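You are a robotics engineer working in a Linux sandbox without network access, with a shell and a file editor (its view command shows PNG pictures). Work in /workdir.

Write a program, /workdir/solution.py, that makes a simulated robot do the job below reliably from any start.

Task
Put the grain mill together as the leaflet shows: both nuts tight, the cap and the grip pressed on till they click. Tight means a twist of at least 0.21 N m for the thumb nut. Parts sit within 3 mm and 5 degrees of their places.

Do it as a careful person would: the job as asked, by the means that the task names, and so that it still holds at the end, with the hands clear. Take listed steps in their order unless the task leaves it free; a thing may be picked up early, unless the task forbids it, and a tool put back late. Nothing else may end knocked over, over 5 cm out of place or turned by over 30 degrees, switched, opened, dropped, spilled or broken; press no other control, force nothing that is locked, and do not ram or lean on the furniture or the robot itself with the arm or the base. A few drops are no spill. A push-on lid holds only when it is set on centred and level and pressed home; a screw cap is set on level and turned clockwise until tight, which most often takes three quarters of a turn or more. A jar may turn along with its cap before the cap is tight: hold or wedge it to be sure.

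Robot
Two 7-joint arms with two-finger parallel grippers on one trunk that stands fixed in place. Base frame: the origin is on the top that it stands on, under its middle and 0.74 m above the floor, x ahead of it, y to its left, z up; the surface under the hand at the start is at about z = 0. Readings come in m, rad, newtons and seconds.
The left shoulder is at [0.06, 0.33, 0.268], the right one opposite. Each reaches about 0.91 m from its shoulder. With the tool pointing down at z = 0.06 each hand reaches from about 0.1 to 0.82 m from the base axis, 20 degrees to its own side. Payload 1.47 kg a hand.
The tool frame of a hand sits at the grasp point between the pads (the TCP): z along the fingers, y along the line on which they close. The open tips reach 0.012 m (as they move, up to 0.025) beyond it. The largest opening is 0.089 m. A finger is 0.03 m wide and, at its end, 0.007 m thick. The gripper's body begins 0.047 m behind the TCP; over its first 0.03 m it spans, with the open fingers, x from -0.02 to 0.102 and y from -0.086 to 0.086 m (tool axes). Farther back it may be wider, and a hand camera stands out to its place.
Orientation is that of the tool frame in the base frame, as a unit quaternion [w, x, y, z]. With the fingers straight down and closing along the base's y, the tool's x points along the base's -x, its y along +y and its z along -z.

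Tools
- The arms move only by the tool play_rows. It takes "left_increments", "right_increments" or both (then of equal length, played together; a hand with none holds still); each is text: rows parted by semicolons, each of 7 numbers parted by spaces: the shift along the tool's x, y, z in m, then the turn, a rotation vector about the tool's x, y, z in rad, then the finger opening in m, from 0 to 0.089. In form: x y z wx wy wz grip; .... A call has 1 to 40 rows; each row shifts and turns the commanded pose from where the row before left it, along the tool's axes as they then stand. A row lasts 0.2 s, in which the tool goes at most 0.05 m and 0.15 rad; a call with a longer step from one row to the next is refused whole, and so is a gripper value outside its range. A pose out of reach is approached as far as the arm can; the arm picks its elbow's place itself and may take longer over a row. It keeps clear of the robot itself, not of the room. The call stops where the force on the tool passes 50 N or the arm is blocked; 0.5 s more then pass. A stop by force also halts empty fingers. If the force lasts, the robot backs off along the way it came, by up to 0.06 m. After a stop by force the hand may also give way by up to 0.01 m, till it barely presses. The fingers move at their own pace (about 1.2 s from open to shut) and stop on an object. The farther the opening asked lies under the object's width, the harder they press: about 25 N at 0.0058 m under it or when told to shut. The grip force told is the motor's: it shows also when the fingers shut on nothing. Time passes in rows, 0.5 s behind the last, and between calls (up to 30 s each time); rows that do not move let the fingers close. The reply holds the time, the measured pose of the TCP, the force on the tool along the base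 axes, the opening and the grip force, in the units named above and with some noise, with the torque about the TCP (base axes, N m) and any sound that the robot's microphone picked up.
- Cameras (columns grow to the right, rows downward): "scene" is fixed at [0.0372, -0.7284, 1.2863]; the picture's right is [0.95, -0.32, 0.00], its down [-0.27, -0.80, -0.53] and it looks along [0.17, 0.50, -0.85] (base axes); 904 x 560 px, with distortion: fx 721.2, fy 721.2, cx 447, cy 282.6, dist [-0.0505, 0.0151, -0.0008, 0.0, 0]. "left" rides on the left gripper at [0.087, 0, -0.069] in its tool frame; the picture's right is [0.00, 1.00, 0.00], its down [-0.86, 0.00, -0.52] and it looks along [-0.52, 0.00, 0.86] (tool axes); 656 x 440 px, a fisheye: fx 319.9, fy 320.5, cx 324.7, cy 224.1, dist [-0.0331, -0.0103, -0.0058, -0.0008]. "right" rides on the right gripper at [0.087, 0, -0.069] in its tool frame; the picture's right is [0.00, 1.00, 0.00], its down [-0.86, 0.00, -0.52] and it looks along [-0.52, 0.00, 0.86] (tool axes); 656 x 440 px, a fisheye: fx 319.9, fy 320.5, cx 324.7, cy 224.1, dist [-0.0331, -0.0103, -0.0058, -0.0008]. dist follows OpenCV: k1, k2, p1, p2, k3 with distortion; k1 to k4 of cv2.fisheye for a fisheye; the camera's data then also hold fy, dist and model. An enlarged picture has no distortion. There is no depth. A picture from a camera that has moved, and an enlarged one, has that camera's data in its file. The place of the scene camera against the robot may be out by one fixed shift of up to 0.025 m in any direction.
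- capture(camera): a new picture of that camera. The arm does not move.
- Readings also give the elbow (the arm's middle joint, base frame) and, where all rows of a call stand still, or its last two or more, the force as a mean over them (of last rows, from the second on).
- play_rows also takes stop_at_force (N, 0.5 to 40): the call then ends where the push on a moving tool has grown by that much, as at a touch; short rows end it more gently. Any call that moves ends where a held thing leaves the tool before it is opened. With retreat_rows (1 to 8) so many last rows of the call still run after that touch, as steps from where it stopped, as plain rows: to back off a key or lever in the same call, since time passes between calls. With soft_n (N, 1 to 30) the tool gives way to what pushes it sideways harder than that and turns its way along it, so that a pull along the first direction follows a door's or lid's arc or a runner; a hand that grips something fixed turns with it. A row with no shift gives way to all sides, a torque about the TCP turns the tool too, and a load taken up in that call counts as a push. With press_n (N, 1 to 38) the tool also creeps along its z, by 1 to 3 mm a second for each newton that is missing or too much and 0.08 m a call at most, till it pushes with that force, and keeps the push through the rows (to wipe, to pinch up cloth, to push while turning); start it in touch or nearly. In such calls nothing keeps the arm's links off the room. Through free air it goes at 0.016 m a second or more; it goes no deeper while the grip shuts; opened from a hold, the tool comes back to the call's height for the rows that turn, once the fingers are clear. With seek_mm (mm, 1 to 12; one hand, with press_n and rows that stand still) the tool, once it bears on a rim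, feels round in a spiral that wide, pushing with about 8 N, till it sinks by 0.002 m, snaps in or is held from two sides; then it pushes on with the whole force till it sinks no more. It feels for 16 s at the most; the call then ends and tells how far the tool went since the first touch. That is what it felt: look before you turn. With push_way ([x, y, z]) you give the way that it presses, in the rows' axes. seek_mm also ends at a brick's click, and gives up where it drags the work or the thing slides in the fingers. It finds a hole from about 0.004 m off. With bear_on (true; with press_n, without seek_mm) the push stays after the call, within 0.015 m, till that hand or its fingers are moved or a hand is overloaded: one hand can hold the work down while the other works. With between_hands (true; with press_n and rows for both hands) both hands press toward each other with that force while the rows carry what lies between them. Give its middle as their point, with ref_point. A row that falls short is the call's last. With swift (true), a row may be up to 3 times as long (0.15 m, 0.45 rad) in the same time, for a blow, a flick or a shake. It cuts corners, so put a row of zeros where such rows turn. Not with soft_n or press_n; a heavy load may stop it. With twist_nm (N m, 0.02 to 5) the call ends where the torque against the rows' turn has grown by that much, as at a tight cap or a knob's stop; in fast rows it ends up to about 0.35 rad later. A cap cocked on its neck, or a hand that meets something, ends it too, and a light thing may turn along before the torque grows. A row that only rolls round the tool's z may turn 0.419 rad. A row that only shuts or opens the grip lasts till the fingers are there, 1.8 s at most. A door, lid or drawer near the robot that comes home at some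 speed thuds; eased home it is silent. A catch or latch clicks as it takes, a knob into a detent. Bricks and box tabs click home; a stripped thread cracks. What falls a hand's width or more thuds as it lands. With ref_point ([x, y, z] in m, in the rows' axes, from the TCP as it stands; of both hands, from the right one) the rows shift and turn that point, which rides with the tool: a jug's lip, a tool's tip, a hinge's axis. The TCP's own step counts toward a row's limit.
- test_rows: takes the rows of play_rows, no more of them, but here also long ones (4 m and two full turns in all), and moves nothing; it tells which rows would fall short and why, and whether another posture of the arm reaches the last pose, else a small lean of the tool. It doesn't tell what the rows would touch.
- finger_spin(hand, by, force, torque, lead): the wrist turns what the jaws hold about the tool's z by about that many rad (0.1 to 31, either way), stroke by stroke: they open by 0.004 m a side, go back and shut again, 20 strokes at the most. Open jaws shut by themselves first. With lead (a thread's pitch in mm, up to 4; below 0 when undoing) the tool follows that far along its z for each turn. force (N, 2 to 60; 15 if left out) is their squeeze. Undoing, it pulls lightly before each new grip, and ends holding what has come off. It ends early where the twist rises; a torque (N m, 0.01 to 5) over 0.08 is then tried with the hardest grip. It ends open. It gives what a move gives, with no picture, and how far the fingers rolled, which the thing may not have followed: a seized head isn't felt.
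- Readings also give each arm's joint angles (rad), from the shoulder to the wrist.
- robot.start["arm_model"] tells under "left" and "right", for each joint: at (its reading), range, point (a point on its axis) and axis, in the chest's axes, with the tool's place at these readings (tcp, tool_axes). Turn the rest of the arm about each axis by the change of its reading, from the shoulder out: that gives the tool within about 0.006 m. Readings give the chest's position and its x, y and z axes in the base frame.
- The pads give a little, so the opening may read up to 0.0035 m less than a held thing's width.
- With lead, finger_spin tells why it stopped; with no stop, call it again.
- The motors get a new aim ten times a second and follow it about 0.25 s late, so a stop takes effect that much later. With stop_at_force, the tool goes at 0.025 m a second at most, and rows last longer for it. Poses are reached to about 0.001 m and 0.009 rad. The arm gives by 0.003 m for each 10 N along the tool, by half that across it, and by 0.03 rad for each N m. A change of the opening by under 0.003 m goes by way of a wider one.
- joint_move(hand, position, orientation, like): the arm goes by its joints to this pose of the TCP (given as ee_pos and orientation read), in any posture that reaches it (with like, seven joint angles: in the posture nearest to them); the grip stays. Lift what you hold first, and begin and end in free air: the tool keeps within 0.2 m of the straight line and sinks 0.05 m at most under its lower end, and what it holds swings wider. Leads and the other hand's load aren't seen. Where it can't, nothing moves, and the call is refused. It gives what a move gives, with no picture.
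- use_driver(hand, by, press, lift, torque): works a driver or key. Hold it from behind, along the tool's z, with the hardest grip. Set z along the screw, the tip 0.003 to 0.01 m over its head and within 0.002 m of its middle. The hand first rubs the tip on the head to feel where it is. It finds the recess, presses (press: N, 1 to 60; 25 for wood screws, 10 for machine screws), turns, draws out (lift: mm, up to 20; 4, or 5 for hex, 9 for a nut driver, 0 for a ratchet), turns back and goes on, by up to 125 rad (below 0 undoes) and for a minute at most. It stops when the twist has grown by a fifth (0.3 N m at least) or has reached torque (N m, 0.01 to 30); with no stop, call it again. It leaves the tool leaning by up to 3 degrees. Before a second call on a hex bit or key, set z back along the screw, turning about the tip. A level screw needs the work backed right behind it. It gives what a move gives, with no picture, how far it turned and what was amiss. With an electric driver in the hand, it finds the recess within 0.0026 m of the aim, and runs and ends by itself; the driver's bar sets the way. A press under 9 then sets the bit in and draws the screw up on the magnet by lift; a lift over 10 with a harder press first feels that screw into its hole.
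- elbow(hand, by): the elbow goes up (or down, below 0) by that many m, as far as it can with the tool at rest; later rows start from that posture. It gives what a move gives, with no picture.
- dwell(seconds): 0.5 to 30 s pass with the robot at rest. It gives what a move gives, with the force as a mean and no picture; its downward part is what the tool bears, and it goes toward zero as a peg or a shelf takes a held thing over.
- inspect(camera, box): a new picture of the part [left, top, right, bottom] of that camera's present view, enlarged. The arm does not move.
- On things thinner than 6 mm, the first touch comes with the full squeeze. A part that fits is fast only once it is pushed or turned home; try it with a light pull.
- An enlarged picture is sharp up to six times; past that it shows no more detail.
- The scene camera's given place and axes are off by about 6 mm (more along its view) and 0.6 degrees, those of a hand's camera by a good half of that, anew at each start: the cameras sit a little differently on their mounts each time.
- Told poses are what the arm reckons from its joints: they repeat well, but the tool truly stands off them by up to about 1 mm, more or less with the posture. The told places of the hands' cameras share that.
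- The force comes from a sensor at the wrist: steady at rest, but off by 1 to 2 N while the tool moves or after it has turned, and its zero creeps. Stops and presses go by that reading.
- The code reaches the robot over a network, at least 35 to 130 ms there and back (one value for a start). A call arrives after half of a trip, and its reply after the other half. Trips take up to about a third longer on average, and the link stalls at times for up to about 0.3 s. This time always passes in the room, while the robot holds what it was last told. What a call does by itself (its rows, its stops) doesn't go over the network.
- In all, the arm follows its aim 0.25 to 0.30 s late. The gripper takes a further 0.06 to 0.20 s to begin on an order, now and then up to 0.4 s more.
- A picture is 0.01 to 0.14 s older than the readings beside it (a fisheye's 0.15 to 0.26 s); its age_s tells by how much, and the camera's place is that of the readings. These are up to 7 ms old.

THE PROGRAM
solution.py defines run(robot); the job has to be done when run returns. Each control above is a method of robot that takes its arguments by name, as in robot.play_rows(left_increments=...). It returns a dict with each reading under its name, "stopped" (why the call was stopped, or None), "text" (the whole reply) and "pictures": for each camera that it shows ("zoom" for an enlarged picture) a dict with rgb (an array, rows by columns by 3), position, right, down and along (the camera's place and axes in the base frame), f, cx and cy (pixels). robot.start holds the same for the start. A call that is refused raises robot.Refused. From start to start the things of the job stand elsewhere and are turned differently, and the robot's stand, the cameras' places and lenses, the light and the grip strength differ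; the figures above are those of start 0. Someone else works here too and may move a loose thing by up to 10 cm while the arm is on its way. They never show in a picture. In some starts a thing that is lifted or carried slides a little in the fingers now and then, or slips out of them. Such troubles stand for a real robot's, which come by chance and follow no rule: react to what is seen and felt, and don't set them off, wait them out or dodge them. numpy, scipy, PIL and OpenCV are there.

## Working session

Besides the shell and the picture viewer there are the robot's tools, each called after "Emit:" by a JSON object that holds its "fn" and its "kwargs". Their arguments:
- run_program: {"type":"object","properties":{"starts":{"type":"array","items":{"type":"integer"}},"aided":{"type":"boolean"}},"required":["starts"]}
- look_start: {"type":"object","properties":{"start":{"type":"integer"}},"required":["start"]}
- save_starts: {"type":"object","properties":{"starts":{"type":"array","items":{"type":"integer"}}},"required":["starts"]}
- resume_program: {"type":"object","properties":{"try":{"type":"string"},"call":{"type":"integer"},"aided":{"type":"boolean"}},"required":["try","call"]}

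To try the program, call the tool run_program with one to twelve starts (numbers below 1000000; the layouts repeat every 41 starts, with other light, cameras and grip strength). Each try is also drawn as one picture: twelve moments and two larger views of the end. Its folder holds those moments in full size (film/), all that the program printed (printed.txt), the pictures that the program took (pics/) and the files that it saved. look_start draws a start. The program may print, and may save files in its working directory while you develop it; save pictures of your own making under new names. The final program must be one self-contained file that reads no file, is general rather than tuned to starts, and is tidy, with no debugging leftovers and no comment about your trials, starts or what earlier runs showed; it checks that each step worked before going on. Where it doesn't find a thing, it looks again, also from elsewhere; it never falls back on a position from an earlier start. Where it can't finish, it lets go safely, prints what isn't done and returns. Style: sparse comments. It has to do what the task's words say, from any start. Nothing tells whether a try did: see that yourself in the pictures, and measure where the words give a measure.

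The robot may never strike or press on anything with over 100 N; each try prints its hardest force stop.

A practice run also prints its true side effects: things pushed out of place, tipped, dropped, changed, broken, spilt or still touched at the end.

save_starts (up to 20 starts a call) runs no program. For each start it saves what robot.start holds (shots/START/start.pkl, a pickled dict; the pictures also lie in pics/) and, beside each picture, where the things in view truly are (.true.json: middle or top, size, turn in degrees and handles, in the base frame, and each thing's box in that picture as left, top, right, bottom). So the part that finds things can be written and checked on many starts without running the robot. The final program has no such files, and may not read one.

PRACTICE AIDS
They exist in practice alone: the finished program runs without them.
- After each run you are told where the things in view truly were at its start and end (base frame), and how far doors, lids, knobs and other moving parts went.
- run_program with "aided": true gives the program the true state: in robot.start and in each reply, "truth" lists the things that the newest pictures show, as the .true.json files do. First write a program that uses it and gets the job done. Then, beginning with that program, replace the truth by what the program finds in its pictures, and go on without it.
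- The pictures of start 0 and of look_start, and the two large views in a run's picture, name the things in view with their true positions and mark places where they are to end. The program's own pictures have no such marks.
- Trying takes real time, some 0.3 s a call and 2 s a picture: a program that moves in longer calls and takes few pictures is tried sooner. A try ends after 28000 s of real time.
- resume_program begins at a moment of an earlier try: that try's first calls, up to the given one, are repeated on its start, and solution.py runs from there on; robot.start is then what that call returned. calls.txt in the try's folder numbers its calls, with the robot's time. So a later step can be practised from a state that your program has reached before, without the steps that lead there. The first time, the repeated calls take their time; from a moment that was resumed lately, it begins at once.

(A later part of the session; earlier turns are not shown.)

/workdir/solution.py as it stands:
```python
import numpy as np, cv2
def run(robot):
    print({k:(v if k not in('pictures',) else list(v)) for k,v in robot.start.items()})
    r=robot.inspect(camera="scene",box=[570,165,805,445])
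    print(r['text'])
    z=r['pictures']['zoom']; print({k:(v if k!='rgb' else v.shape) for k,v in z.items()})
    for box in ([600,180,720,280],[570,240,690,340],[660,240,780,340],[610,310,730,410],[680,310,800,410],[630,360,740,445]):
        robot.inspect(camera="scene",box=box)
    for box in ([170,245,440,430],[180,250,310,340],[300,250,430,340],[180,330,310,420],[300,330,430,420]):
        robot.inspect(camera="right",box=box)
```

View /workdir/tmp/ov0.png

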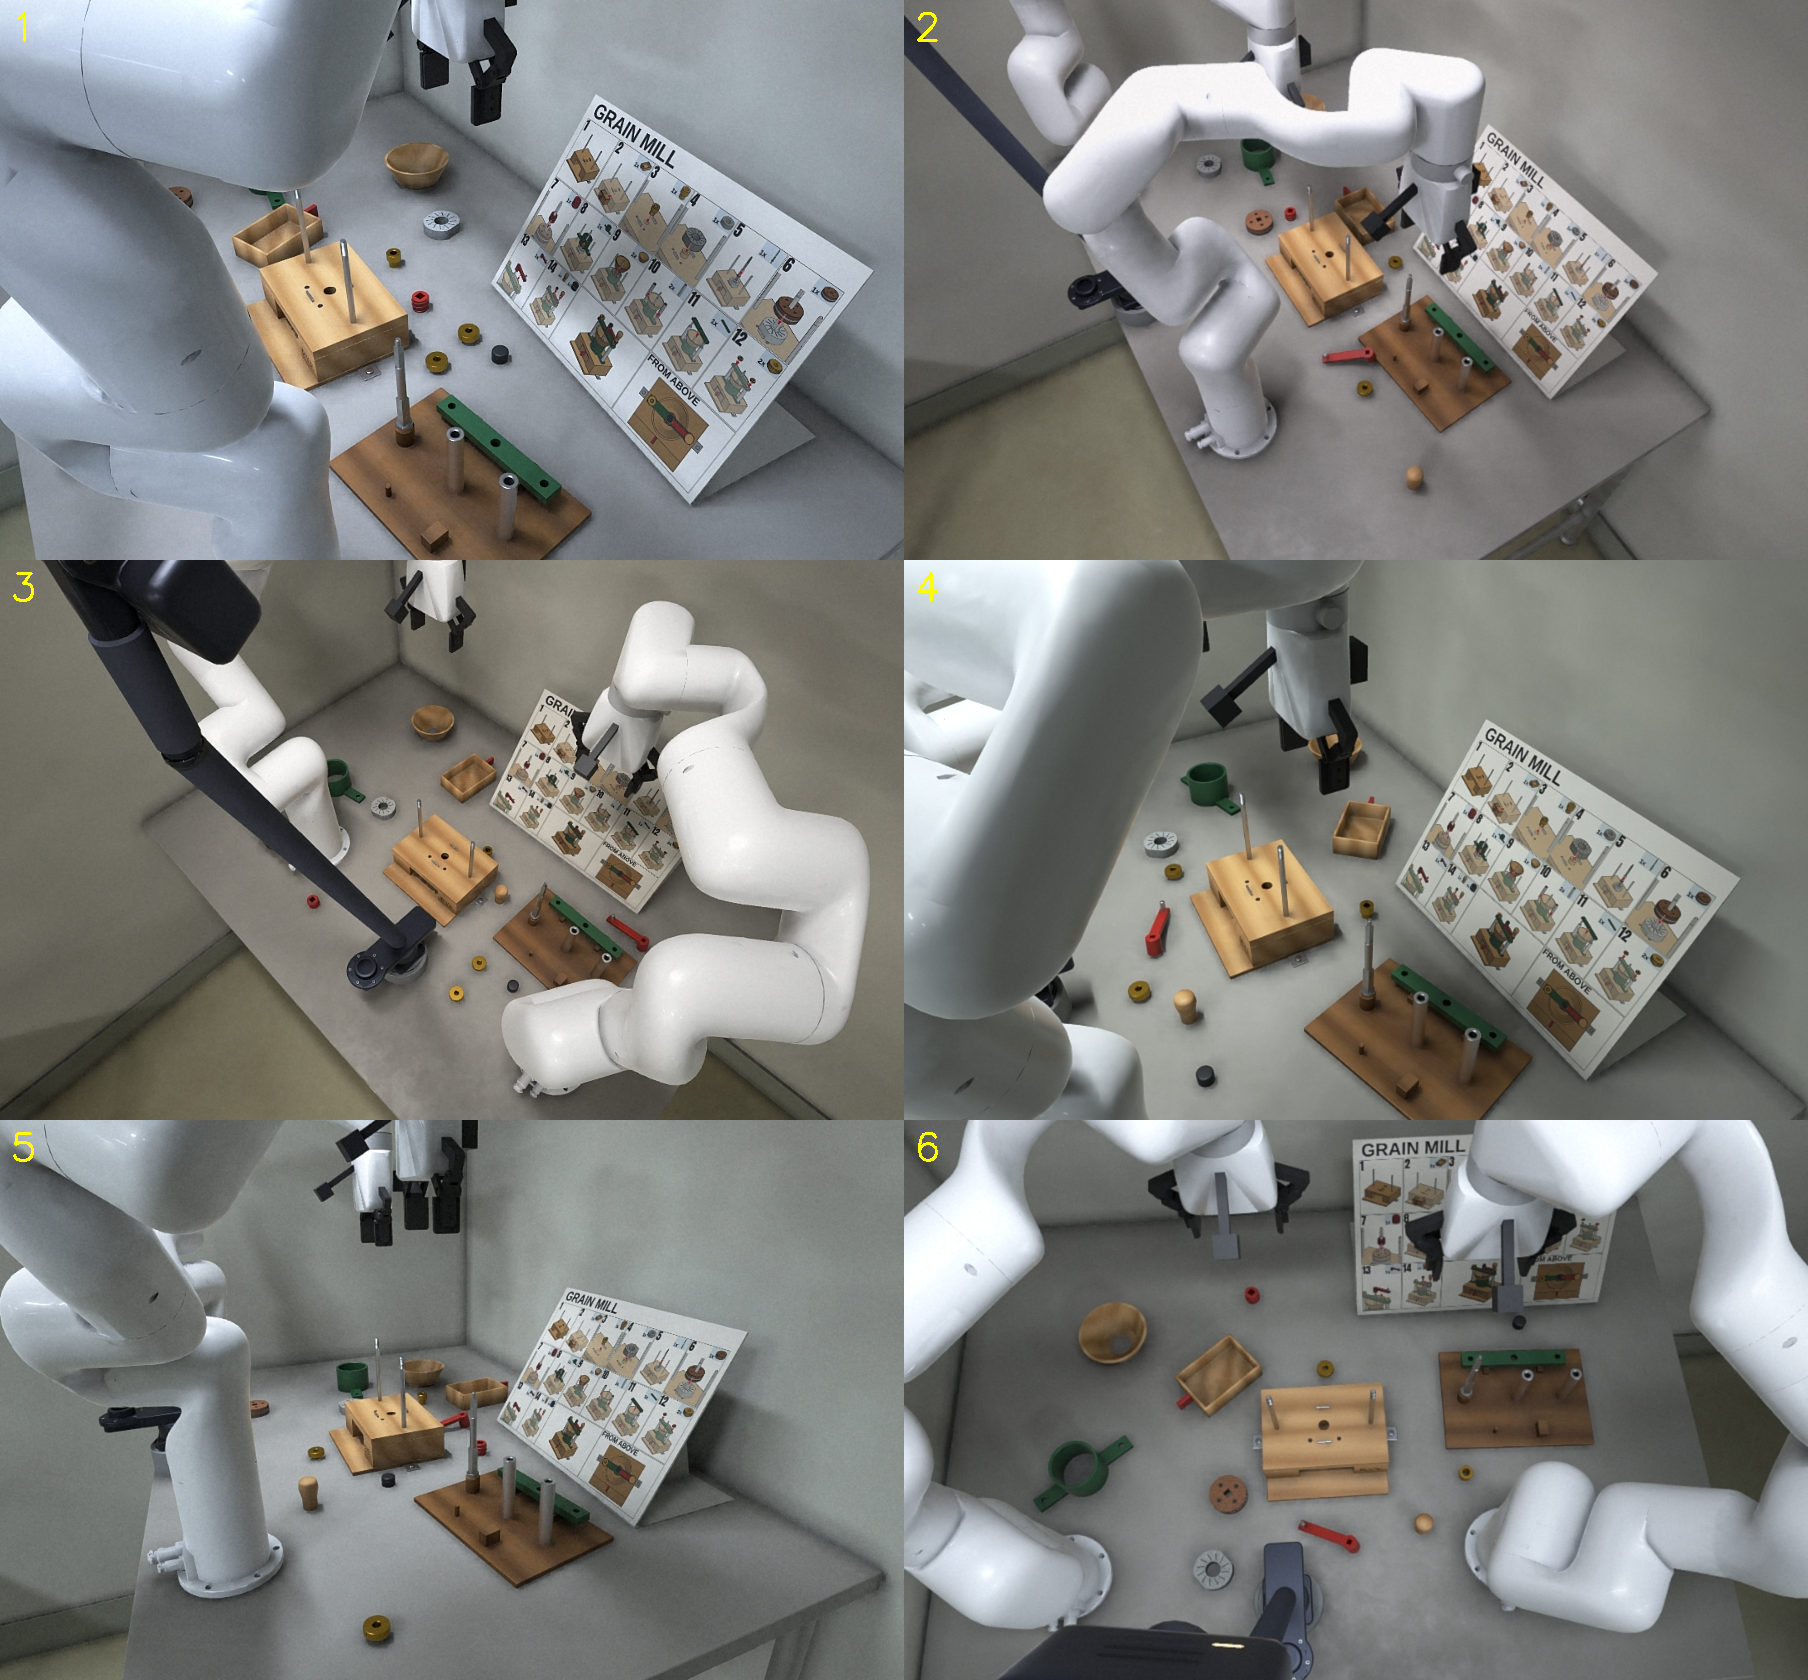

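```bash
cd /workdir; cat > tmp/tr.py <<'E'
import json, glob, numpy as np
def truth(s):
    out=[]
    for f in glob.glob(f'/workdir/shots/{s}/pics/*.true.json'):
        for t in json.load(open(f))['things']:
            if not any(o['name']==t['name'] and o['centre']==t['centre'] for o in out): out.append(t)
    return out
if __name__=='__main__':
    import collections
    D=collections.defaultdict(list)
    for s in range(20):
        T=truth(s)
        for t in T: D[t['name']].append((s,t))
        print(s,len(T),end='; ')
    print()
    for n,l in D.items():
        print(n,set(tuple(t['size']) for s,t in l),set(t['tilt'] for s,t in l),set(tuple(t['foot_top_z']) for s,t in l))
        print('   ',' '.join(f"{s}:({t['centre'][0]:.2f},{t['centre'][1]:.2f},{t['yaw']:.0f})" for s,t in l))
E
python3 tmp/tr.py; python3 -c "import matplotlib; print(matplotlib.__version__)"; pip list 2>/dev/null; which gcc g++
```

```text
0 16; 1 16; 2 16; 3 16; 4 16; 5 16; 6 16; 7 16; 8 16; 9 16; 10 16; 11 16; 12 16; 13 16; 14 16; 15 16; 16 16; 17 16; 18 16; 19 16; 
meal drawer {(0.081, 0.142, 0.037)} {0} {(0.0, 0.037)}
    0:(0.66,0.15,140) 1:(0.27,0.25,113) 2:(0.49,-0.01,-179) 3:(0.45,0.22,86) 4:(0.59,0.15,138) 5:(0.62,0.08,95) 6:(0.36,0.11,-141) 7:(0.56,0.20,135) 8:(0.68,0.26,123) 9:(0.55,0.15,-73) 10:(0.45,-0.01,-86) 11:(0.54,-0.01,11) 12:(0.42,0.08,-145) 13:(0.59,0.12,-99) 14:(0.60,0.13,44) 15:(0.43,0.23,-17) 16:(0.38,0.23,76) 17:(0.53,0.11,22) 18:(0.57,0.25,176) 19:(0.44,-0.13,176)
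bearing bush {(0.022, 0.022, 0.024)} {0} {(0.0, 0.024)}
    0:(0.36,0.21,72) 1:(0.39,0.11,67) 2:(0.61,-0.04,147) 3:(0.30,0.04,172) 4:(0.49,-0.04,47) 5:(0.48,0.11,-7) 6:(0.18,-0.28,33) 7:(0.45,0.20,22) 8:(0.22,0.04,28) 9:(0.14,-0.16,154) 10:(0.60,-0.03,84) 11:(0.13,-0.23,178) 12:(0.21,0.10,-16) 13:(0.43,-0.03,-179) 14:(0.32,0.27,69) 15:(0.44,0.04,-81) 16:(0.19,0.10,21) 17:(0.41,-0.08,-177) 18:(0.47,0.34,4) 19:(0.48,0.00,-166)
bed stone {(0.058, 0.052, 0.018)} {0} {(0.0, 0.018)}
    0:(0.27,0.25,-148) 1:(0.50,0.15,18) 2:(0.27,0.29,-119) 3:(0.23,0.31,-75) 4:(0.25,0.28,144) 5:(0.33,0.13,94) 6:(0.06,0.11,39) 7:(0.12,0.10,-51) 8:(0.08,0.15,-101) 9:(0.23,0.17,35) 10:(0.16,0.08,-137) 11:(0.29,0.07,177) 12:(0.14,0.17,-18) 13:(0.13,-0.07,-122) 14:(0.18,0.20,-16) 15:(0.26,0.34,-47) 16:(0.51,0.05,42) 17:(0.25,0.20,-164) 18:(0.17,0.30,118) 19:(0.22,0.11,78)
spindle {(0.019, 0.019, 0.159)} {0} {(0.01, 0.169)}
    0:(0.41,-0.15,-96) 1:(0.24,-0.20,-79) 2:(0.41,-0.30,-84) 3:(0.24,-0.14,-92) 4:(0.40,-0.19,-72) 5:(0.41,-0.29,-80) 6:(0.31,-0.29,-92) 7:(0.39,-0.13,-84) 8:(0.41,-0.17,-90) 9:(0.37,-0.22,-88) 10:(0.35,-0.34,-89) 11:(0.34,-0.36,-88) 12:(0.29,-0.25,-85) 13:(0.36,-0.25,-91) 14:(0.39,-0.25,-95) 15:(0.28,-0.10,-67) 16:(0.46,-0.19,-92) 17:(0.38,-0.19,-91) 18:(0.40,-0.07,-103) 19:(0.31,-0.35,-87)
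runner stone {(0.057, 0.057, 0.02)} {0} {(0.0, 0.02)}
    0:(0.47,0.14,87) 1:(0.15,0.46,-72) 2:(0.29,0.07,-4) 3:(-0.00,0.42,-67) 4:(0.18,0.38,59) 5:(0.14,0.21,-84) 6:(0.17,0.09,-142) 7:(0.23,0.24,-116) 8:(0.18,0.46,-76) 9:(0.12,0.16,-125) 10:(0.48,0.28,1) 11:(0.21,0.24,130) 12:(0.05,0.22,164) 13:(0.24,0.33,-141) 14:(0.42,0.14,74) 15:(0.16,0.54,-22) 16:(0.37,0.35,-27) 17:(0.16,-0.02,138) 18:(0.27,0.40,180) 19:(0.03,0.21,-24)
feed worm {(0.023, 0.023, 0.022)} {0} {(0.0, 0.022)}
    0:(0.47,0.01,-63) 1:(0.38,0.00,-163) 2:(0.36,0.06,48) 3:(-0.04,0.23,-178) 4:(0.41,0.16,95) 5:(0.49,-0.17,-36) 6:(0.52,0.05,-131) 7:(0.47,-0.00,-175) 8:(0.12,-0.02,-92) 9:(0.35,0.14,137) 10:(0.42,-0.21,-92) 11:(0.42,-0.17,17) 12:(0.14,0.05,129) 13:(0.17,0.15,19) 14:(0.23,0.07,92) 15:(0.37,0.41,107) 16:(0.49,0.21,-33) 17:(0.24,-0.12,-96) 18:(0.51,0.12,20) 19:(0.27,-0.01,90)
stone case {(0.172, 0.076, 0.054)} {0} {(0.0, 0.054)}
    0:(0.28,0.47,-35) 1:(0.31,0.43,-99) 2:(0.38,0.26,80) 3:(0.20,0.45,-82) 4:(0.38,0.40,-73) 5:(0.37,0.29,-97) 6:(0.22,0.32,125) 7:(0.33,0.45,-96) 8:(0.43,0.36,-62) 9:(0.30,0.39,-108) 10:(0.33,0.16,-90) 11:(0.12,0.10,-172) 12:(0.28,0.38,13) 13:(0.30,0.17,-57) 14:(0.31,0.39,-20) 15:(0.34,0.53,-149) 16:(0.27,0.47,85) 17:(0.26,0.46,-57) 18:(0.32,0.58,-4) 19:(0.36,0.24,-102)
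grain hopper {(0.112, 0.112, 0.046)} {0} {(0.0, 0.046)}
    0:(0.55,0.46,159) 1:(0.54,0.30,41) 2:(0.53,0.32,-1) 3:(0.50,0.41,-8) 4:(0.66,0.39,-27) 5:(0.53,0.24,72) 6:(0.45,0.27,-8) 7:(0.55,0.46,-77) 8:(0.54,0.10,-5) 9:(0.50,0.40,165) 10:(0.53,0.13,-174) 11:(0.43,0.36,-71) 12:(0.52,0.26,107) 13:(0.49,0.25,104) 14:(0.60,0.31,-91) 15:(0.60,0.36,138) 16:(0.57,0.35,171) 17:(0.51,0.38,141) 18:(0.49,0.50,-79) 19:(0.51,0.28,120)
bridge bar {(0.172, 0.024, 0.012)} {0} {(0.02, 0.032)}
    0:(0.46,-0.24,-96) 1:(0.32,-0.27,-79) 2:(0.48,-0.38,-84) 3:(0.30,-0.22,-92) 4:(0.49,-0.26,-72) 5:(0.49,-0.37,-80) 6:(0.37,-0.38,-92) 7:(0.46,-0.21,-84) 8:(0.47,-0.26,-90) 9:(0.43,-0.30,-88) 10:(0.41,-0.42,-89) 11:(0.40,-0.44,-88) 12:(0.35,-0.33,-85) 13:(0.42,-0.33,-91) 14:(0.44,-0.34,-95) 15:(0.37,-0.16,-67) 16:(0.52,-0.27,-92) 17:(0.44,-0.27,-91) 18:(0.44,-0.17,-103) 19:(0.37,-0.43,-87)
pillar {(0.018, 0.018, 0.09)} {0} {(0.008, 0.098)}
    0:(0.40,-0.23,-96) 0:(0.39,-0.30,-96) 1:(0.26,-0.28,-79) 1:(0.27,-0.35,-79) 2:(0.42,-0.39,-84) 2:(0.43,-0.46,-84) 3:(0.24,-0.22,-92) 3:(0.24,-0.29,-92) 4:(0.43,-0.28,-72) 4:(0.45,-0.35,-72) 5:(0.43,-0.38,-80) 5:(0.44,-0.45,-80) 6:(0.31,-0.38,-92) 6:(0.30,-0.46,-92) 7:(0.40,-0.22,-84) 7:(0.41,-0.29,-84) 8:(0.41,-0.26,-90) 8:(0.41,-0.33,-90) 9:(0.37,-0.30,-88) 9:(0.37,-0.38,-88) 10:(0.35,-0.42,-89) 10:(0.35,-0.50,-89) 11:(0.34,-0.44,-88) 11:(0.34,-0.52,-88) 12:(0.29,-0.34,-85) 12:(0.30,-0.41,-85) 13:(0.36,-0.33,-91) 13:(0.36,-0.41,-91) 14:(0.38,-0.34,-95) 14:(0.38,-0.41,-95) 15:(0.32,-0.18,-67) 15:(0.35,-0.25,-67) 16:(0.46,-0.27,-92) 16:(0.46,-0.35,-92) 17:(0.38,-0.27,-91) 17:(0.38,-0.35,-91) 18:(0.38,-0.15,-103) 18:(0.36,-0.23,-103) 19:(0.31,-0.43,-87) 19:(0.32,-0.51,-87)
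crank {(0.097, 0.022, 0.044)} {19, 20, 21, 14} {(-0.018, 0.048), (-0.018, 0.057), (-0.018, 0.053)}
    0:(0.20,-0.23,-20) 1:(0.09,-0.20,118) 2:(0.29,-0.31,149) 3:(0.36,-0.29,85) 4:(0.20,0.08,65) 5:(0.47,-0.05,178) 6:(0.10,-0.06,64) 7:(0.37,-0.37,-86) 8:(0.44,-0.46,-14) 9:(0.29,-0.39,180) 10:(0.18,-0.48,118) 11:(0.29,-0.29,-171) 12:(0.07,-0.16,-160) 13:(0.18,-0.19,-80) 14:(0.23,-0.44,-98) 15:(0.10,0.06,-63) 16:(0.18,0.00,-12) 17:(0.49,-0.05,-157) 18:(0.10,-0.15,57) 19:(0.18,-0.03,148)
thumb nut {(0.028, 0.028, 0.015)} {0} {(0.0, 0.015)}
    0:(0.08,-0.04,-91) 0:(0.10,-0.24,94) 1:(0.40,-0.08,-151) 1:(0.34,-0.11,57) 2:(0.48,-0.16,-121) 2:(0.28,-0.38,-148) 3:(0.02,-0.12,-121) 3:(0.10,-0.12,-179) 4:(0.25,0.20,33) 4:(0.14,-0.03,-101) 5:(0.22,-0.06,-100) 5:(0.19,-0.52,-112) 6:(0.38,-0.07,161) 6:(0.15,-0.41,-46) 7:(0.44,0.06,31) 7:(0.10,-0.21,-75) 8:(0.30,0.21,169) 8:(0.34,-0.10,149) 9:(0.12,-0.21,-47) 9:(0.22,-0.43,-19) 10:(0.06,-0.50,52) 10:(0.48,-0.17,46) 11:(0.10,-0.52,165) 11:(0.46,-0.24,-48) 12:(0.33,-0.53,136) 12:(0.38,-0.11,-28) 13:(0.27,-0.52,175) 13:(0.47,-0.11,-68) 14:(0.33,0.11,33) 14:(0.19,-0.06,18) 15:(0.41,-0.39,24) 15:(0.42,0.08,-5) 16:(0.18,-0.30,47) 16:(0.32,-0.36,-68) 17:(0.53,-0.31,-146) 17:(0.15,-0.18,-41) 18:(0.23,-0.06,73) 18:(0.15,0.20,-123) 19:(0.42,-0.00,-123) 19:(0.13,-0.21,97)
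spindle cap {(0.022, 0.022, 0.016)} {0} {(0.0, 0.016)}
    0:(0.39,-0.42,113) 1:(0.41,-0.14,103) 2:(0.16,-0.10,-44) 3:(0.11,-0.19,59) 4:(0.18,-0.20,115) 5:(0.30,-0.21,72) 6:(0.44,-0.41,-81) 7:(0.19,-0.07,-83) 8:(0.21,-0.17,82) 9:(0.43,-0.06,90) 10:(0.37,-0.27,-101) 11:(0.04,-0.41,-7) 12:(0.06,-0.47,3) 13:(0.19,-0.29,-141) 14:(0.18,-0.21,12) 15:(0.11,-0.06,144) 16:(0.29,-0.18,-122) 17:(0.16,-0.28,-99) 18:(0.20,0.15,-48) 19:(0.39,-0.27,-128)
crank grip {(0.029, 0.029, 0.049)} {0} {(0.0, 0.049)}
    0:(0.53,-0.23,146) 1:(0.12,-0.04,167) 2:(0.26,-0.57,-108) 3:(0.24,-0.05,121) 4:(0.19,-0.10,-5) 5:(0.18,-0.23,63) 6:(0.10,-0.21,-61) 7:(0.34,-0.04,95) 8:(0.28,-0.30,-42) 9:(0.24,-0.18,-89) 10:(0.18,-0.34,-98) 11:(0.19,-0.15,-130) 12:(0.43,-0.24,-102) 13:(0.18,-0.36,-104) 14:(0.53,-0.26,28) 15:(0.16,-0.25,-109) 16:(0.29,-0.10,-109) 17:(0.33,-0.09,45) 18:(0.53,-0.04,-110) 19:(0.47,-0.33,-96)Traceback (most recent call last):
  File "<string>", line 1, in <module>
    import matplotlib; print(matplotlib.__version__)
    ^^^^^^^^^^^^^^^^^
ModuleNotFoundError: No module named 'matplotlib'
which: no gcc in (/usr/local/sbin:/usr/local/bin:/usr/sbin:/usr/bin:/sbin:/bin)
which: no g++ in (/usr/local/sbin:/usr/local/bin:/usr/sbin:/usr/bin:/sbin:/bin)
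```

```bash
cd /workdir; mkdir -p dev; cat > dev/lib0.py <<'E'
import numpy as np, cv2, pickle, time
from scipy.spatial.transform import Rotation as Rot
np.set_printoptions(precision=4,suppress=True,linewidth=200)
DOWN=np.diag([-1.,1.,-1.])
def rz(a): return Rot.from_rotvec([0,0,a]).as_matrix()
def ry(a): return Rot.from_rotvec([0,a,0]).as_matrix()
def rx(a): return Rot.from_rotvec([a,0,0]).as_matrix()
rad=np.radians
CAMP=np.array([0.087,0,-0.069]); CAMR=np.array([[0,1,0],[-0.855,0,-0.5185],[-0.5185,0,0.855]]).T
def down(yaw=0,pitch=0): return rz(yaw)@DOWN@ry(pitch)
class Arm:
    def __init__(s,robot,side):
        s.robot=robot; s.side=side; s.take(robot.start); s.grip=min(0.089,s.width)
    def take(s,r):
        s.r=r; k=s.side
        s.p=np.array(r[k+'_ee_pos']); q=r[k+'_orientation']; s.R=Rot.from_quat([*q[1:],q[0]]).as_matrix()
        s.width=r[k+'_grip_width']; s.F=np.array(r[k+'_contact_force']); s.T=np.array(r[k+'_ft_torque']); s.q=np.array(r[k+'_joint angles'])
        return r
    def rows(s,p,R,p0=None,R0=None,step=0.04,turn=0.14,grip=None):
        p0=s.p if p0 is None else p0; R0=s.R if R0 is None else R0
        g=s.grip if grip is None else grip
        w=Rot.from_matrix(R0.T@R).as_rotvec(); d=np.asarray(p)-p0
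        n=int(max(1,np.ceil(np.linalg.norm(d)/step),np.ceil(np.linalg.norm(w)/turn)))
        out=[]; Rc=R0.copy()
        for i in range(n):
            out.append([*(Rc.T@d/n),*(w/n),g]); Rc=Rc@Rot.from_rotvec(w/n).as_matrix()
        return out
    def play(s,rows,**kw):
        for i in range(0,len(rows),40):
            r=s.take(s.robot.play_rows(**{s.side+'_increments':';'.join(' '.join('%.6f'%v for v in row) for row in rows[i:i+40])},**kw))
            if r['stopped']: print('STOP',r['stopped']); break
        s.grip=rows[-1][6]
        return r
    def go(s,p,R=None,grip=None,step=0.04,**kw):
        R=s.R if R is None else R
        r=s.play(s.rows(p,R,grip=grip,step=step),**kw)
        e=s.p-p; w=Rot.from_matrix(s.R@R.T).as_rotvec()
        if np.linalg.norm(e)>0.002 or np.linalg.norm(w)>0.02: print('off',s.side,e,w)
        return r
    def hold(s,grip=None,n=1,**kw):
        return s.play([[0]*6+[s.grip if grip is None else grip]]*n,**kw)
    def cam_pose(s,target,R,dist):
        return np.asarray(target)-R@CAMR[:,2]*dist-R@CAMP
    def zoom(s,target,radius):
        c=s.p+s.R@CAMP; v=(s.R@CAMR).T@(np.asarray(target)-c)
        th=np.arctan2(np.hypot(*v[:2]),v[2]); k=[-0.0331,-0.0103,-0.0058,-0.0008]
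        td=th*(1+sum(k[i]*th**(2*i+2) for i in range(4)))
        uv=np.array([324.7,224.1])+320*td*v[:2]/max(1e-9,np.hypot(*v[:2]))
        h=320*radius/np.linalg.norm(v)
        box=[int(max(0,uv[0]-h)),int(max(0,uv[1]-h)),int(min(656,uv[0]+h)),int(min(440,uv[1]+h))]
        r=s.robot.inspect(camera=s.side,box=box)
        return r
def truth(robot,name,r=None):
    return [t for t in (r or robot.start)['truth'] if t['name']==name]
E
cat dev/lib0.py - > solution.py <<'E'
def run(robot):
    L=Arm(robot,'left'); R=Arm(robot,'right')
    t=time.time()
    r=L.go([0.35,0.35,0.35]); print(r['text']); print(r.keys(), list(r['pictures'])); print(time.time()-t)
    Ro=down(0,rad(-20))
    for y in (-0.10,-0.27):
        r=R.go(R.cam_pose([0.68,y,0.13],Ro,0.28),Ro)
        r=robot.capture(camera='right'); print(r['text'], r.keys())
        for b in ([200,90,330,220],[320,90,450,220],[200,200,330,330],[320,200,450,330]):
            t=time.time(); r=robot.inspect(camera='right',box=b); print(time.time()-t)
        print(r['text'],r.keys(),{k:v for k,v in r['pictures']['zoom'].items() if k!='rgb'})
E
```

```text
(no output)
```

Emit:
{"fn": "run_program", "kwargs": {"starts": [0], "aided": true}}

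```text
start 0: the program ran to its end; ended at 8 s after 13 calls; force stops 0; side effects: none; picture: runs/003_start0/film.png
truly, at the start (base frame, m): meal drawer middle [0.659, 0.154, 0.019], turned 140.0 degrees; bearing bush middle [0.362, 0.209, 0.012], turned 72.0 degrees; bed stone middle [0.269, 0.247, 0.009], turned -148.0 degrees; spindle middle [0.405, -0.146, 0.09], turned -96.0 degrees; runner stone middle [0.475, 0.138, 0.01], turned 87.0 degrees; feed worm middle [0.475, 0.007, 0.011], turned -63.0 degrees; stone case middle [0.279, 0.468, 0.027], turned -35.0 degrees; grain hopper middle [0.547, 0.46, 0.023], turned 159.0 degrees; bridge bar middle [0.455, -0.237, 0.026], turned -96.0 degrees; pillar middle [0.396, -0.23, 0.053], turned -96.0 degrees; pillar middle [0.388, -0.305, 0.053], turned -96.0 degrees; crank middle [0.203, -0.235, 0.015], turned -20.0 degrees; thumb nut middle [0.077, -0.045, 0.008], turned -91.0 degrees; thumb nut middle [0.103, -0.24, 0.008], turned 94.0 degrees; spindle cap middle [0.388, -0.424, 0.008], turned 113.0 degrees; crank grip middle [0.531, -0.23, 0.025], turned 146.0 degrees
truly, at the end (base frame, m): meal drawer middle [0.659, 0.154, 0.019], turned 140.0 degrees; bearing bush middle [0.362, 0.209, 0.012], turned 72.0 degrees; bed stone middle [0.269, 0.247, 0.009], turned -148.0 degrees; spindle middle [0.405, -0.146, 0.09], turned -96.0 degrees; runner stone middle [0.475, 0.138, 0.01], turned 87.0 degrees; feed worm middle [0.475, 0.007, 0.011], turned -63.0 degrees; stone case middle [0.279, 0.468, 0.027], turned -35.0 degrees; grain hopper middle [0.547, 0.46, 0.023], turned 159.0 degrees; bridge bar middle [0.455, -0.237, 0.026], turned -96.0 degrees; pillar middle [0.396, -0.23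, 0.053], turned -96.0 degrees; pillar middle [0.388, -0.305, 0.053], turned -96.0 degrees; crank middle [0.203, -0.235, 0.015], turned -20.0 degrees; thumb nut middle [0.077, -0.045, 0.008], turned -91.0 degrees; thumb nut middle [0.103, -0.24, 0.008], turned 94.0 degrees; spindle cap middle [0.388, -0.424, 0.008], turned 113.0 degrees; crank grip middle [0.531, -0.23, 0.025], turned 146.0 degrees
clock: 2.3
left_ee_pos: [0.3502, 0.3496, 0.3506]
left_orientation: [0.0, 0.001, 1.0, 0.0]
left_contact_force: [-0.1, 0.1, -0.2]
left_ft_torque: [-0.02, -0.02, 0.0]
left_grip_width: 0.0889
left_gripper_force: 0.0
left_joint angles: [0.531, -0.705, -0.391, 2.239, -0.25, 1.569, -2.916]
left_elbow: [-0.0622, 0.4251, 0.523]
right_ee_pos: [0.3441, -0.1874, 0.3732]
right_orientation: [0.0, 0.0, 1.0, 0.0]
right_contact_force: [-0.1, 0.2, 0.1]
right_ft_torque: [-0.02, -0.02, 0.01]
right_grip_width: 0.0889
right_gripper_force: 0.1
right_joint angles: [1.103, -0.602, -0.431, 2.105, -0.239, 1.595, -2.407]
right_elbow: [0.0219, -0.4531, 0.5361]
left joints allow a turn about the tool's z of: [1.396, -6.283]
chest position: [-0.0, 0.0001, 0.268]
chest axes: [[1.0, 0.0, 0.0], [0.0, 1.0, 0.0], [0.0, 0.0, 1.0]]
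dict_keys(['stopped', 'text', 'clock', 'left_ee_pos', 'left_orientation', 'left_contact_force', 'left_ft_torque', 'left_grip_width', 'left_gripper_force', 'left_joint angles', 'left_elbow', 'right_ee_pos', 'right_orientation', 'right_contact_force', 'right_ft_torque', 'right_grip_width', 'right_gripper_force', 'right_joint angles', 'right_elbow', "left joints allow a turn about the tool's z of", 'chest position', 'chest axes', 'truth', 'pictures']) []
1.8701395988464355
taken dict_keys(['stopped', 'text', 'taken', 'truth', 'pictures'])
1.1159768104553223
1.1054701805114746
0.9310989379882812
1.4537627696990967
4.55 times; it has an f, cx and cy of its own dict_keys(['stopped', 'text', '4.55 times; it has an f, cx and cy of its own', 'truth', 'pictures']) {'position': array([ 0.4606, -0.1002,  0.3051]), 'right': array([0.0031, 1.    , 0.0006]), 'down': array([ 0.6257, -0.0025,  0.7801]), 'along': array([ 0.7801, -0.002 , -0.6257]), 'f': 1456.7, 'cx': 22.0, 'cy': 118.9, 'age_s': 0.191}
taken dict_keys(['stopped', 'text', 'taken', 'truth', 'pictures'])
0.9549415111541748
0.9460809230804443
0.8765437602996826
0.963123083114624
4.55 times; it has an f, cx and cy of its own dict_keys(['stopped', 'text', '4.55 times; it has an f, cx and cy of its own', 'truth', 'pictures']) {'position': array([ 0.4607, -0.2689,  0.305 ]), 'right': array([-0.0004,  1.    , -0.0012]), 'down': array([0.6252, 0.0011, 0.7804]), 'along': array([ 0.7804, -0.0005, -0.6252]), 'f': 1456.7, 'cx': 22.0, 'cy': 118.9, 'age_s': 0.193}
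```

```bash
cd /workdir; cat > dev/mont.py <<'E'
import sys, cv2, numpy as np, glob, os
# usage: mont.py out cols size rot files...
out,cols,size,rot=sys.argv[1],int(sys.argv[2]),int(sys.argv[3]),int(sys.argv[4])
ims=[]
for f in sys.argv[5:]:
    im=cv2.imread(f)
    if rot: im=im[::-1,::-1].copy()
    k=size/max(im.shape[:2]); im=cv2.resize(im,None,fx=k,fy=k,interpolation=cv2.INTER_AREA if k<1 else cv2.INTER_CUBIC)
    cv2.putText(im,os.path.basename(f)[:-4],(4,16),0,0.5,(0,255,255),1); ims.append(im)
H=max(i.shape[0] for i in ims); W=max(i.shape[1] for i in ims)
ims=[np.pad(i,((0,H-i.shape[0]),(0,W-i.shape[1]),(0,0))) for i in ims]
while len(ims)%cols: ims.append(ims[0]*0)
cv2.imwrite(out,np.vstack([np.hstack(ims[i:i+cols]) for i in range(0,len(ims),cols)]))
E
ls runs/003_start0/pics/*.png; P=runs/003_start0/pics; python3 dev/mont.py tmp/a.png 4 500 1 $P/005_zoom.png $P/004_zoom.png $P/010_zoom.png $P/009_zoom.png $P/003_zoom.png $P/002_zoom.png $P/008_zoom.png $P/007_zoom.png
```

```text
runs/003_start0/pics/000_left.png
runs/003_start0/pics/000_right.png
runs/003_start0/pics/000_scene.png
runs/003_start0/pics/003_right.png
runs/003_start0/pics/004_zoom.png
runs/003_start0/pics/005_zoom.png
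runs/003_start0/pics/006_zoom.png
runs/003_start0/pics/008_zoom.png
runs/003_start0/pics/010_right.png
runs/003_start0/pics/011_zoom.png
runs/003_start0/pics/012_zoom.png
runs/003_start0/pics/013_zoom.png
runs/003_start0/pics/014_zoom.png[ WARN:0@0.093] global loadsave.cpp:275 findDecoder imread_('runs/003_start0/pics/010_zoom.png'): can't open/read file: check file path/integrity
Traceback (most recent call last):
  File "/workdir/dev/mont.py", line 7, in <module>
    if rot: im=im[::-1,::-1].copy()
               ~~^^^^^^^^^^^
TypeError: 'NoneType' object is not subscriptable
```

View /workdir/tmp/a.png

```text
The path /workdir/tmp/a.png does not exist. Please provide a valid path.
```

```bash
cd /workdir; P=runs/003_start0/pics; python3 dev/mont.py tmp/a.png 4 500 1 $P/008_zoom.png $P/006_zoom.png $P/014_zoom.png $P/013_zoom.png $P/005_zoom.png $P/004_zoom.png $P/012_zoom.png $P/011_zoom.png
```

```text
(no output)
```

View /workdir/tmp/a.png

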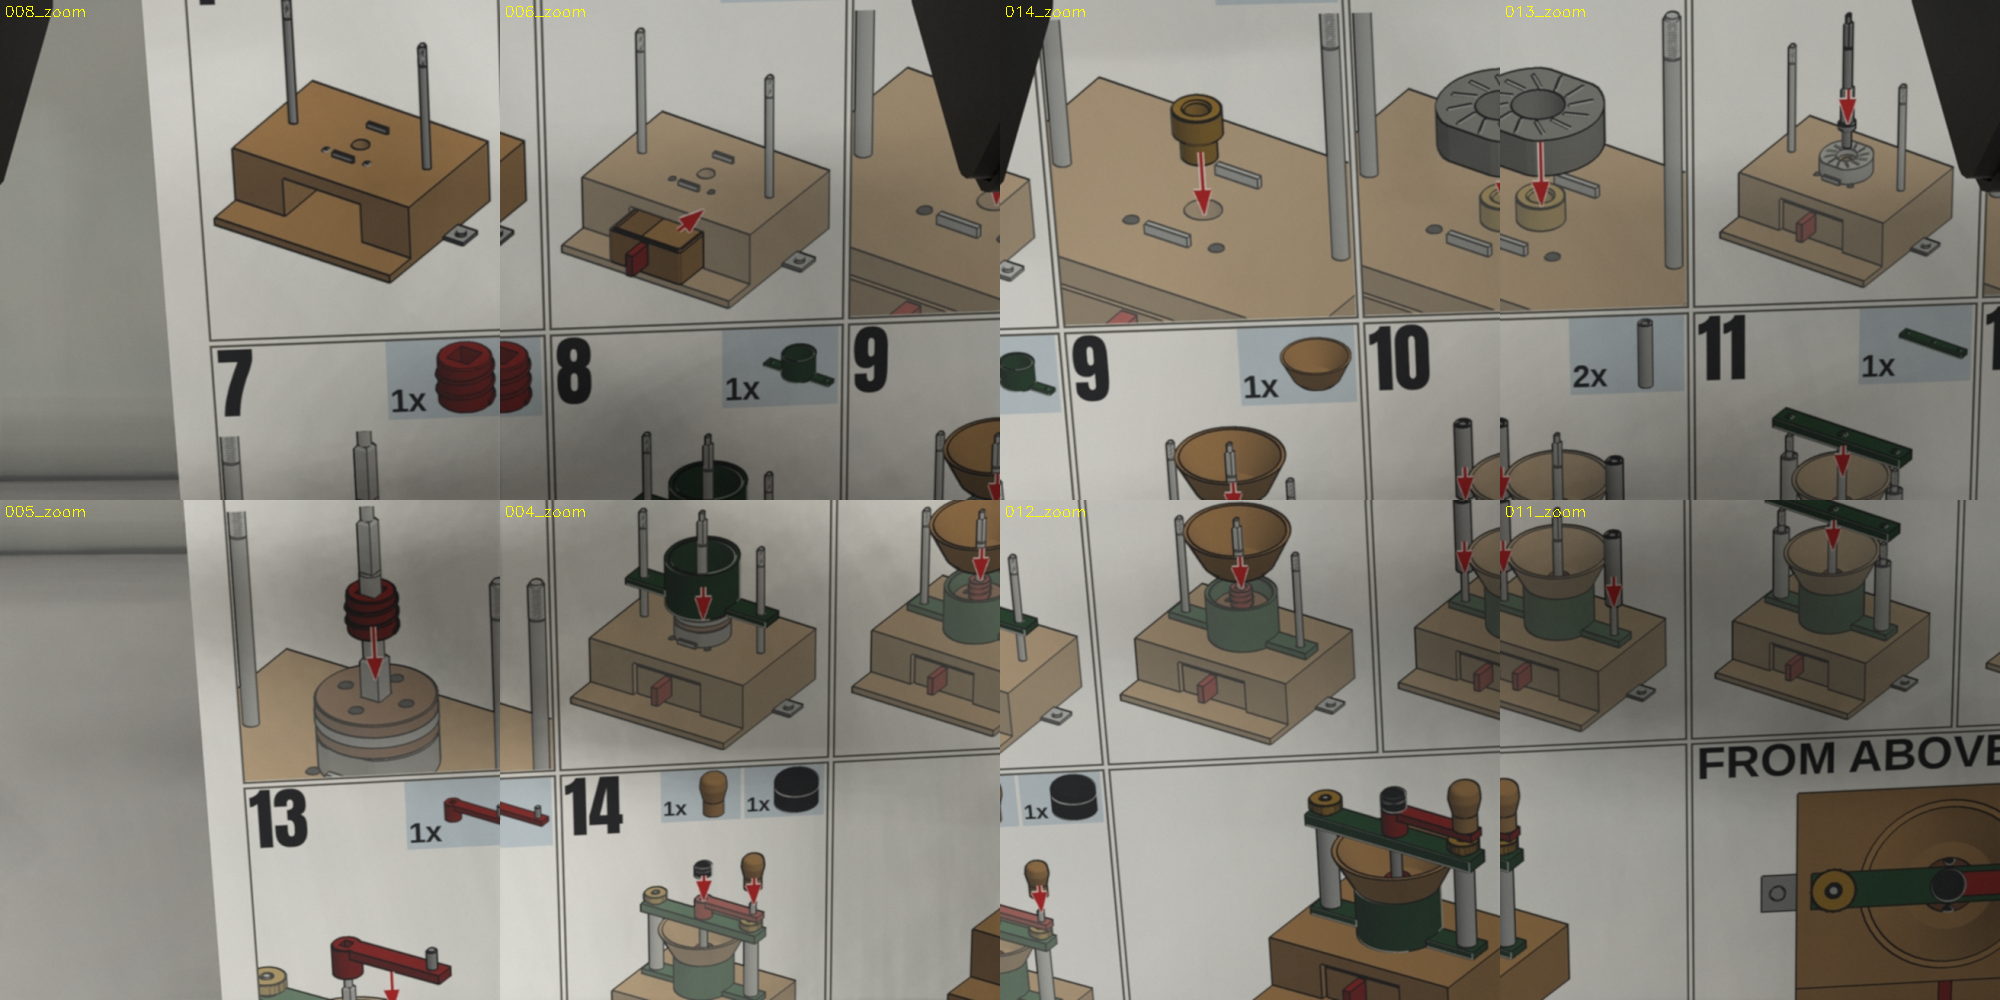

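```bash
cd /workdir; cat >> dev/lib0.py <<'E'
SHOTS=[]
def keep(name,arm,r):
    key='zoom' if 'zoom' in r['pictures'] else arm.side
    pic=dict(r['pictures'][key]); cv2.imwrite(f's_{name}.png',pic.pop('rgb')[:,:,::-1])
    pic.update(p=arm.p,R=arm.R,q=arm.q,side=arm.side,width=arm.width,truth=r.get('truth'))
    pickle.dump(pic,open(f's_{name}.pkl','wb'))
E
cat dev/lib0.py - > solution.py <<'E'
def run(robot):
    L=Arm(robot,'left'); R=Arm(robot,'right')
    def view(A,name,c,radius,views):
        for i,(yaw,tilt,dist) in enumerate(views):
            Ro=down(rad(yaw),rad(31.2-tilt))
            p=A.cam_pose(c,Ro,dist)
            A.go([*A.p[:2],max(A.p[2],0.26)]); A.go([*p[:2],max(p[2],0.26)],Ro); A.go(p,Ro); A.hold()
            keep(f'{name}{i}',A,A.zoom(c,radius))
    T=lambda n,i=0: np.array(truth(robot,n)[i]['centre'])
    R.go([0.3,-0.35,0.35])
    view(L,'drawer',T('meal drawer'),0.085,[(0,0,0.3),(0,45,0.3),(-40,55,0.3)])
    view(L,'hopper',T('grain hopper'),0.07,[(0,0,0.25),(0,60,0.3)])
    view(L,'case',T('stone case'),0.1,[(0,0,0.3),(90,50,0.3),(150,60,0.3)])
    view(L,'bed',T('bed stone'),0.04,[(90,0,0.2),(180,55,0.22)])
    view(L,'bush',T('bearing bush'),0.03,[(90,0,0.17),(180,60,0.25)])
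    view(L,'runner',T('runner stone'),0.04,[(90,0,0.2),(180,55,0.25)])
    view(L,'worm',T('feed worm'),0.03,[(180,0,0.25),(180,50,0.25)])
    view(L,'baseL',[0.33,0.045,0.08],0.14,[(180,0,0.35),(90,0,0.35),(0,0,0.35),(0,31,0.35),(0,50,0.35)])
    L.go([0.3,0.35,0.35],down())
    view(R,'crank',T('crank'),0.06,[(0,0,0.25),(70,60,0.3),(160,31,0.3)])
    view(R,'nut',T('thumb nut',0),0.03,[(90,0,0.25),(90,45,0.2)])
    view(R,'cap',T('spindle cap'),0.03,[(0,0,0.25),(0,55,0.25)])
    view(R,'grip',T('crank grip'),0.04,[(0,0,0.33),(90,55,0.3)])
    view(R,'spindle',T('spindle'),0.09,[(0,60,0.36),(45,60,0.36)])
    view(R,'rack',[0.39,-0.23,0.03],0.13,[(0,0,0.35),(0,31,0.35),(90,31,0.35),(180,31,0.38)])
    view(R,'sptop',T('spindle')+[0,0,0.065],0.03,[(90,0,0.17),(0,31,0.17),(0,70,0.2)])
E
```

```text
(no output)
```

Emit:
{"fn": "run_program", "kwargs": {"starts": [0], "aided": true}}

```text
start 0: the program ran to its end; ended at 233 s after 197 calls; force stops 0; side effects: pressed on wallx- with the arm or base; picture: runs/004_start0/film.png
truly, at the start (base frame, m): meal drawer middle [0.659, 0.154, 0.019], turned 140.0 degrees; bearing bush middle [0.362, 0.209, 0.012], turned 72.0 degrees; bed stone middle [0.269, 0.247, 0.009], turned -148.0 degrees; spindle middle [0.405, -0.146, 0.09], turned -96.0 degrees; runner stone middle [0.475, 0.138, 0.01], turned 87.0 degrees; feed worm middle [0.475, 0.007, 0.011], turned -63.0 degrees; stone case middle [0.279, 0.468, 0.027], turned -35.0 degrees; grain hopper middle [0.547, 0.46, 0.023], turned 159.0 degrees; bridge bar middle [0.455, -0.237, 0.026], turned -96.0 degrees; pillar middle [0.396, -0.23, 0.053], turned -96.0 degrees; pillar middle [0.388, -0.305, 0.053], turned -96.0 degrees;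 crank middle [0.203, -0.235, 0.015], turned -20.0 degrees; thumb nut middle [0.077, -0.045, 0.008], turned -91.0 degrees; thumb nut middle [0.103, -0.24, 0.008], turned 94.0 degrees; spindle cap middle [0.388, -0.424, 0.008], turned 113.0 degrees; crank grip middle [0.531, -0.23, 0.025], turned 146.0 degrees
truly, at the end (base frame, m): meal drawer middle [0.659, 0.154, 0.019], turned 140.0 degrees; bearing bush middle [0.362, 0.209, 0.012], turned 72.0 degrees; bed stone middle [0.269, 0.247, 0.009], turned -148.0 degrees; spindle middle [0.405, -0.146, 0.09], turned -96.0 degrees; runner stone middle [0.475, 0.138, 0.01], turned 87.0 degrees; feed worm middle [0.475, 0.007, 0.011], turned -63.0 degrees; stone case middle [0.279, 0.468, 0.027], turned -35.0 degrees; grain hopper middle [0.547, 0.46, 0.023], turned 159.0 degrees; bridge bar middle [0.455, -0.237, 0.026], turned -96.0 degrees; pillar middle [0.396, -0.23, 0.053], turned -96.0 degrees; pillar middle [0.388, -0.305, 0.053], turned -96.0 degrees; crank middle [0.203, -0.235, 0.015], turned -20.0 degrees; thumb nut middle [0.077, -0.045, 0.008], turned -91.0 degrees; thumb nut middle [0.103, -0.24, 0.008], turned 94.0 degrees; spindle cap middle [0.388, -0.424, 0.008], turned 113.0 degrees; crank grip middle [0.531, -0.23, 0.025], turned 146.0 degrees
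.0997] [ 0.0438  0.7493 -0.0141]
STOP stopped in row 3 (left hand): the arm was blocked (forearm on something outside); the commanded pose is now the measured one
off left [ 0.1965 -0.0484 -0.0004] [ 0.0361 -0.2757 -0.0496]
STOP stopped in row 2 (left hand): the arm was blocked (forearm on something outside); the commanded pose is now the measured one
off left [ 0.1832 -0.0467  0.0338] [ 0.034  -0.2592 -0.0574]
STOP stopped in row 3 (left hand): the arm was blocked (forearm on something outside); the commanded pose is now the measured one
off left [ 0.2056  0.0651 -0.002 ] [-0.3909  0.5039 -1.4533]
STOP stopped in row 1 (left hand): the arm was blocked; the commanded pose is now the measured one
off left [0.2057 0.0649 0.076 ] [-0.3847  0.5039 -1.4533]
STOP stopped in row 4 (left hand): the arm was blocked (forearm on something outside); the commanded pose is now the measured one
off left [0.1146 0.0837 0.0038] [0.738  0.4256 0.7415]
STOP stopped in row 2 (left hand): the arm was blocked (forearm on something outside); the commanded pose is now the measured one
off left [0.1153 0.0812 0.1587] [0.73   0.4156 0.7297]
STOP stopped in row 7 (left hand): the arm was blocked (forearm on something outside); the commanded pose is now the measured one
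off left [-0.0095  0.0006  0.0026] [0.486  0.4852 0.9417]
STOP stopped in row 3 (left hand): the arm was blocked (forearm on something outside); the commanded pose is now the measured one
off left [-0.0033  0.0011  0.1787] [0.4519 0.4496 0.8917]
STOP stopped in row 3 (left hand): the arm was blocked (forearm on something outside); the commanded pose is now the measured one
off left [ 0.0004 -0.0018  0.1233] [-0.001   0.008  -0.0081]
off right [ 0.031   0.0472 -0.0003] [-0.2145  0.312  -0.3789]
off right [0.0311 0.0473 0.1136] [-0.2145  0.312  -0.3789]
off right [-0.045  -0.0368  0.0014] [ 0.0718  0.1158 -1.05  ]
off right [-0.0447 -0.036   0.0587] [ 0.0718  0.1158 -1.0428]
off right [-0.0007 -0.0027  0.0473] [ 0.0004 -0.002   0.0035]
off right [ 0.0172  0.0632 -0.0005] [-0.3393  0.3473 -0.6673]
off right [0.0172 0.0633 0.0903] [-0.3407  0.3459 -0.6676]
off right [-0.0264  0.0637 -0.0011] [ 0.0033  0.0053 -0.3511]
off right [-0.0264  0.0638  0.008 ] [ 0.0027  0.003  -0.3536]
off right [-0.0097  0.0102  0.0002] [-0.0036 -0.0017 -0.1613]
off right [-0.0098  0.0098  0.0004] [-0.0036 -0.0017 -0.1629]
off right [-0.119  -0.0839 -0.0253] [-0.0015 -0.0043 -1.7337]
off right [-0.119  -0.0839 -0.0253] [-0.0015 -0.0043 -1.7337]
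```

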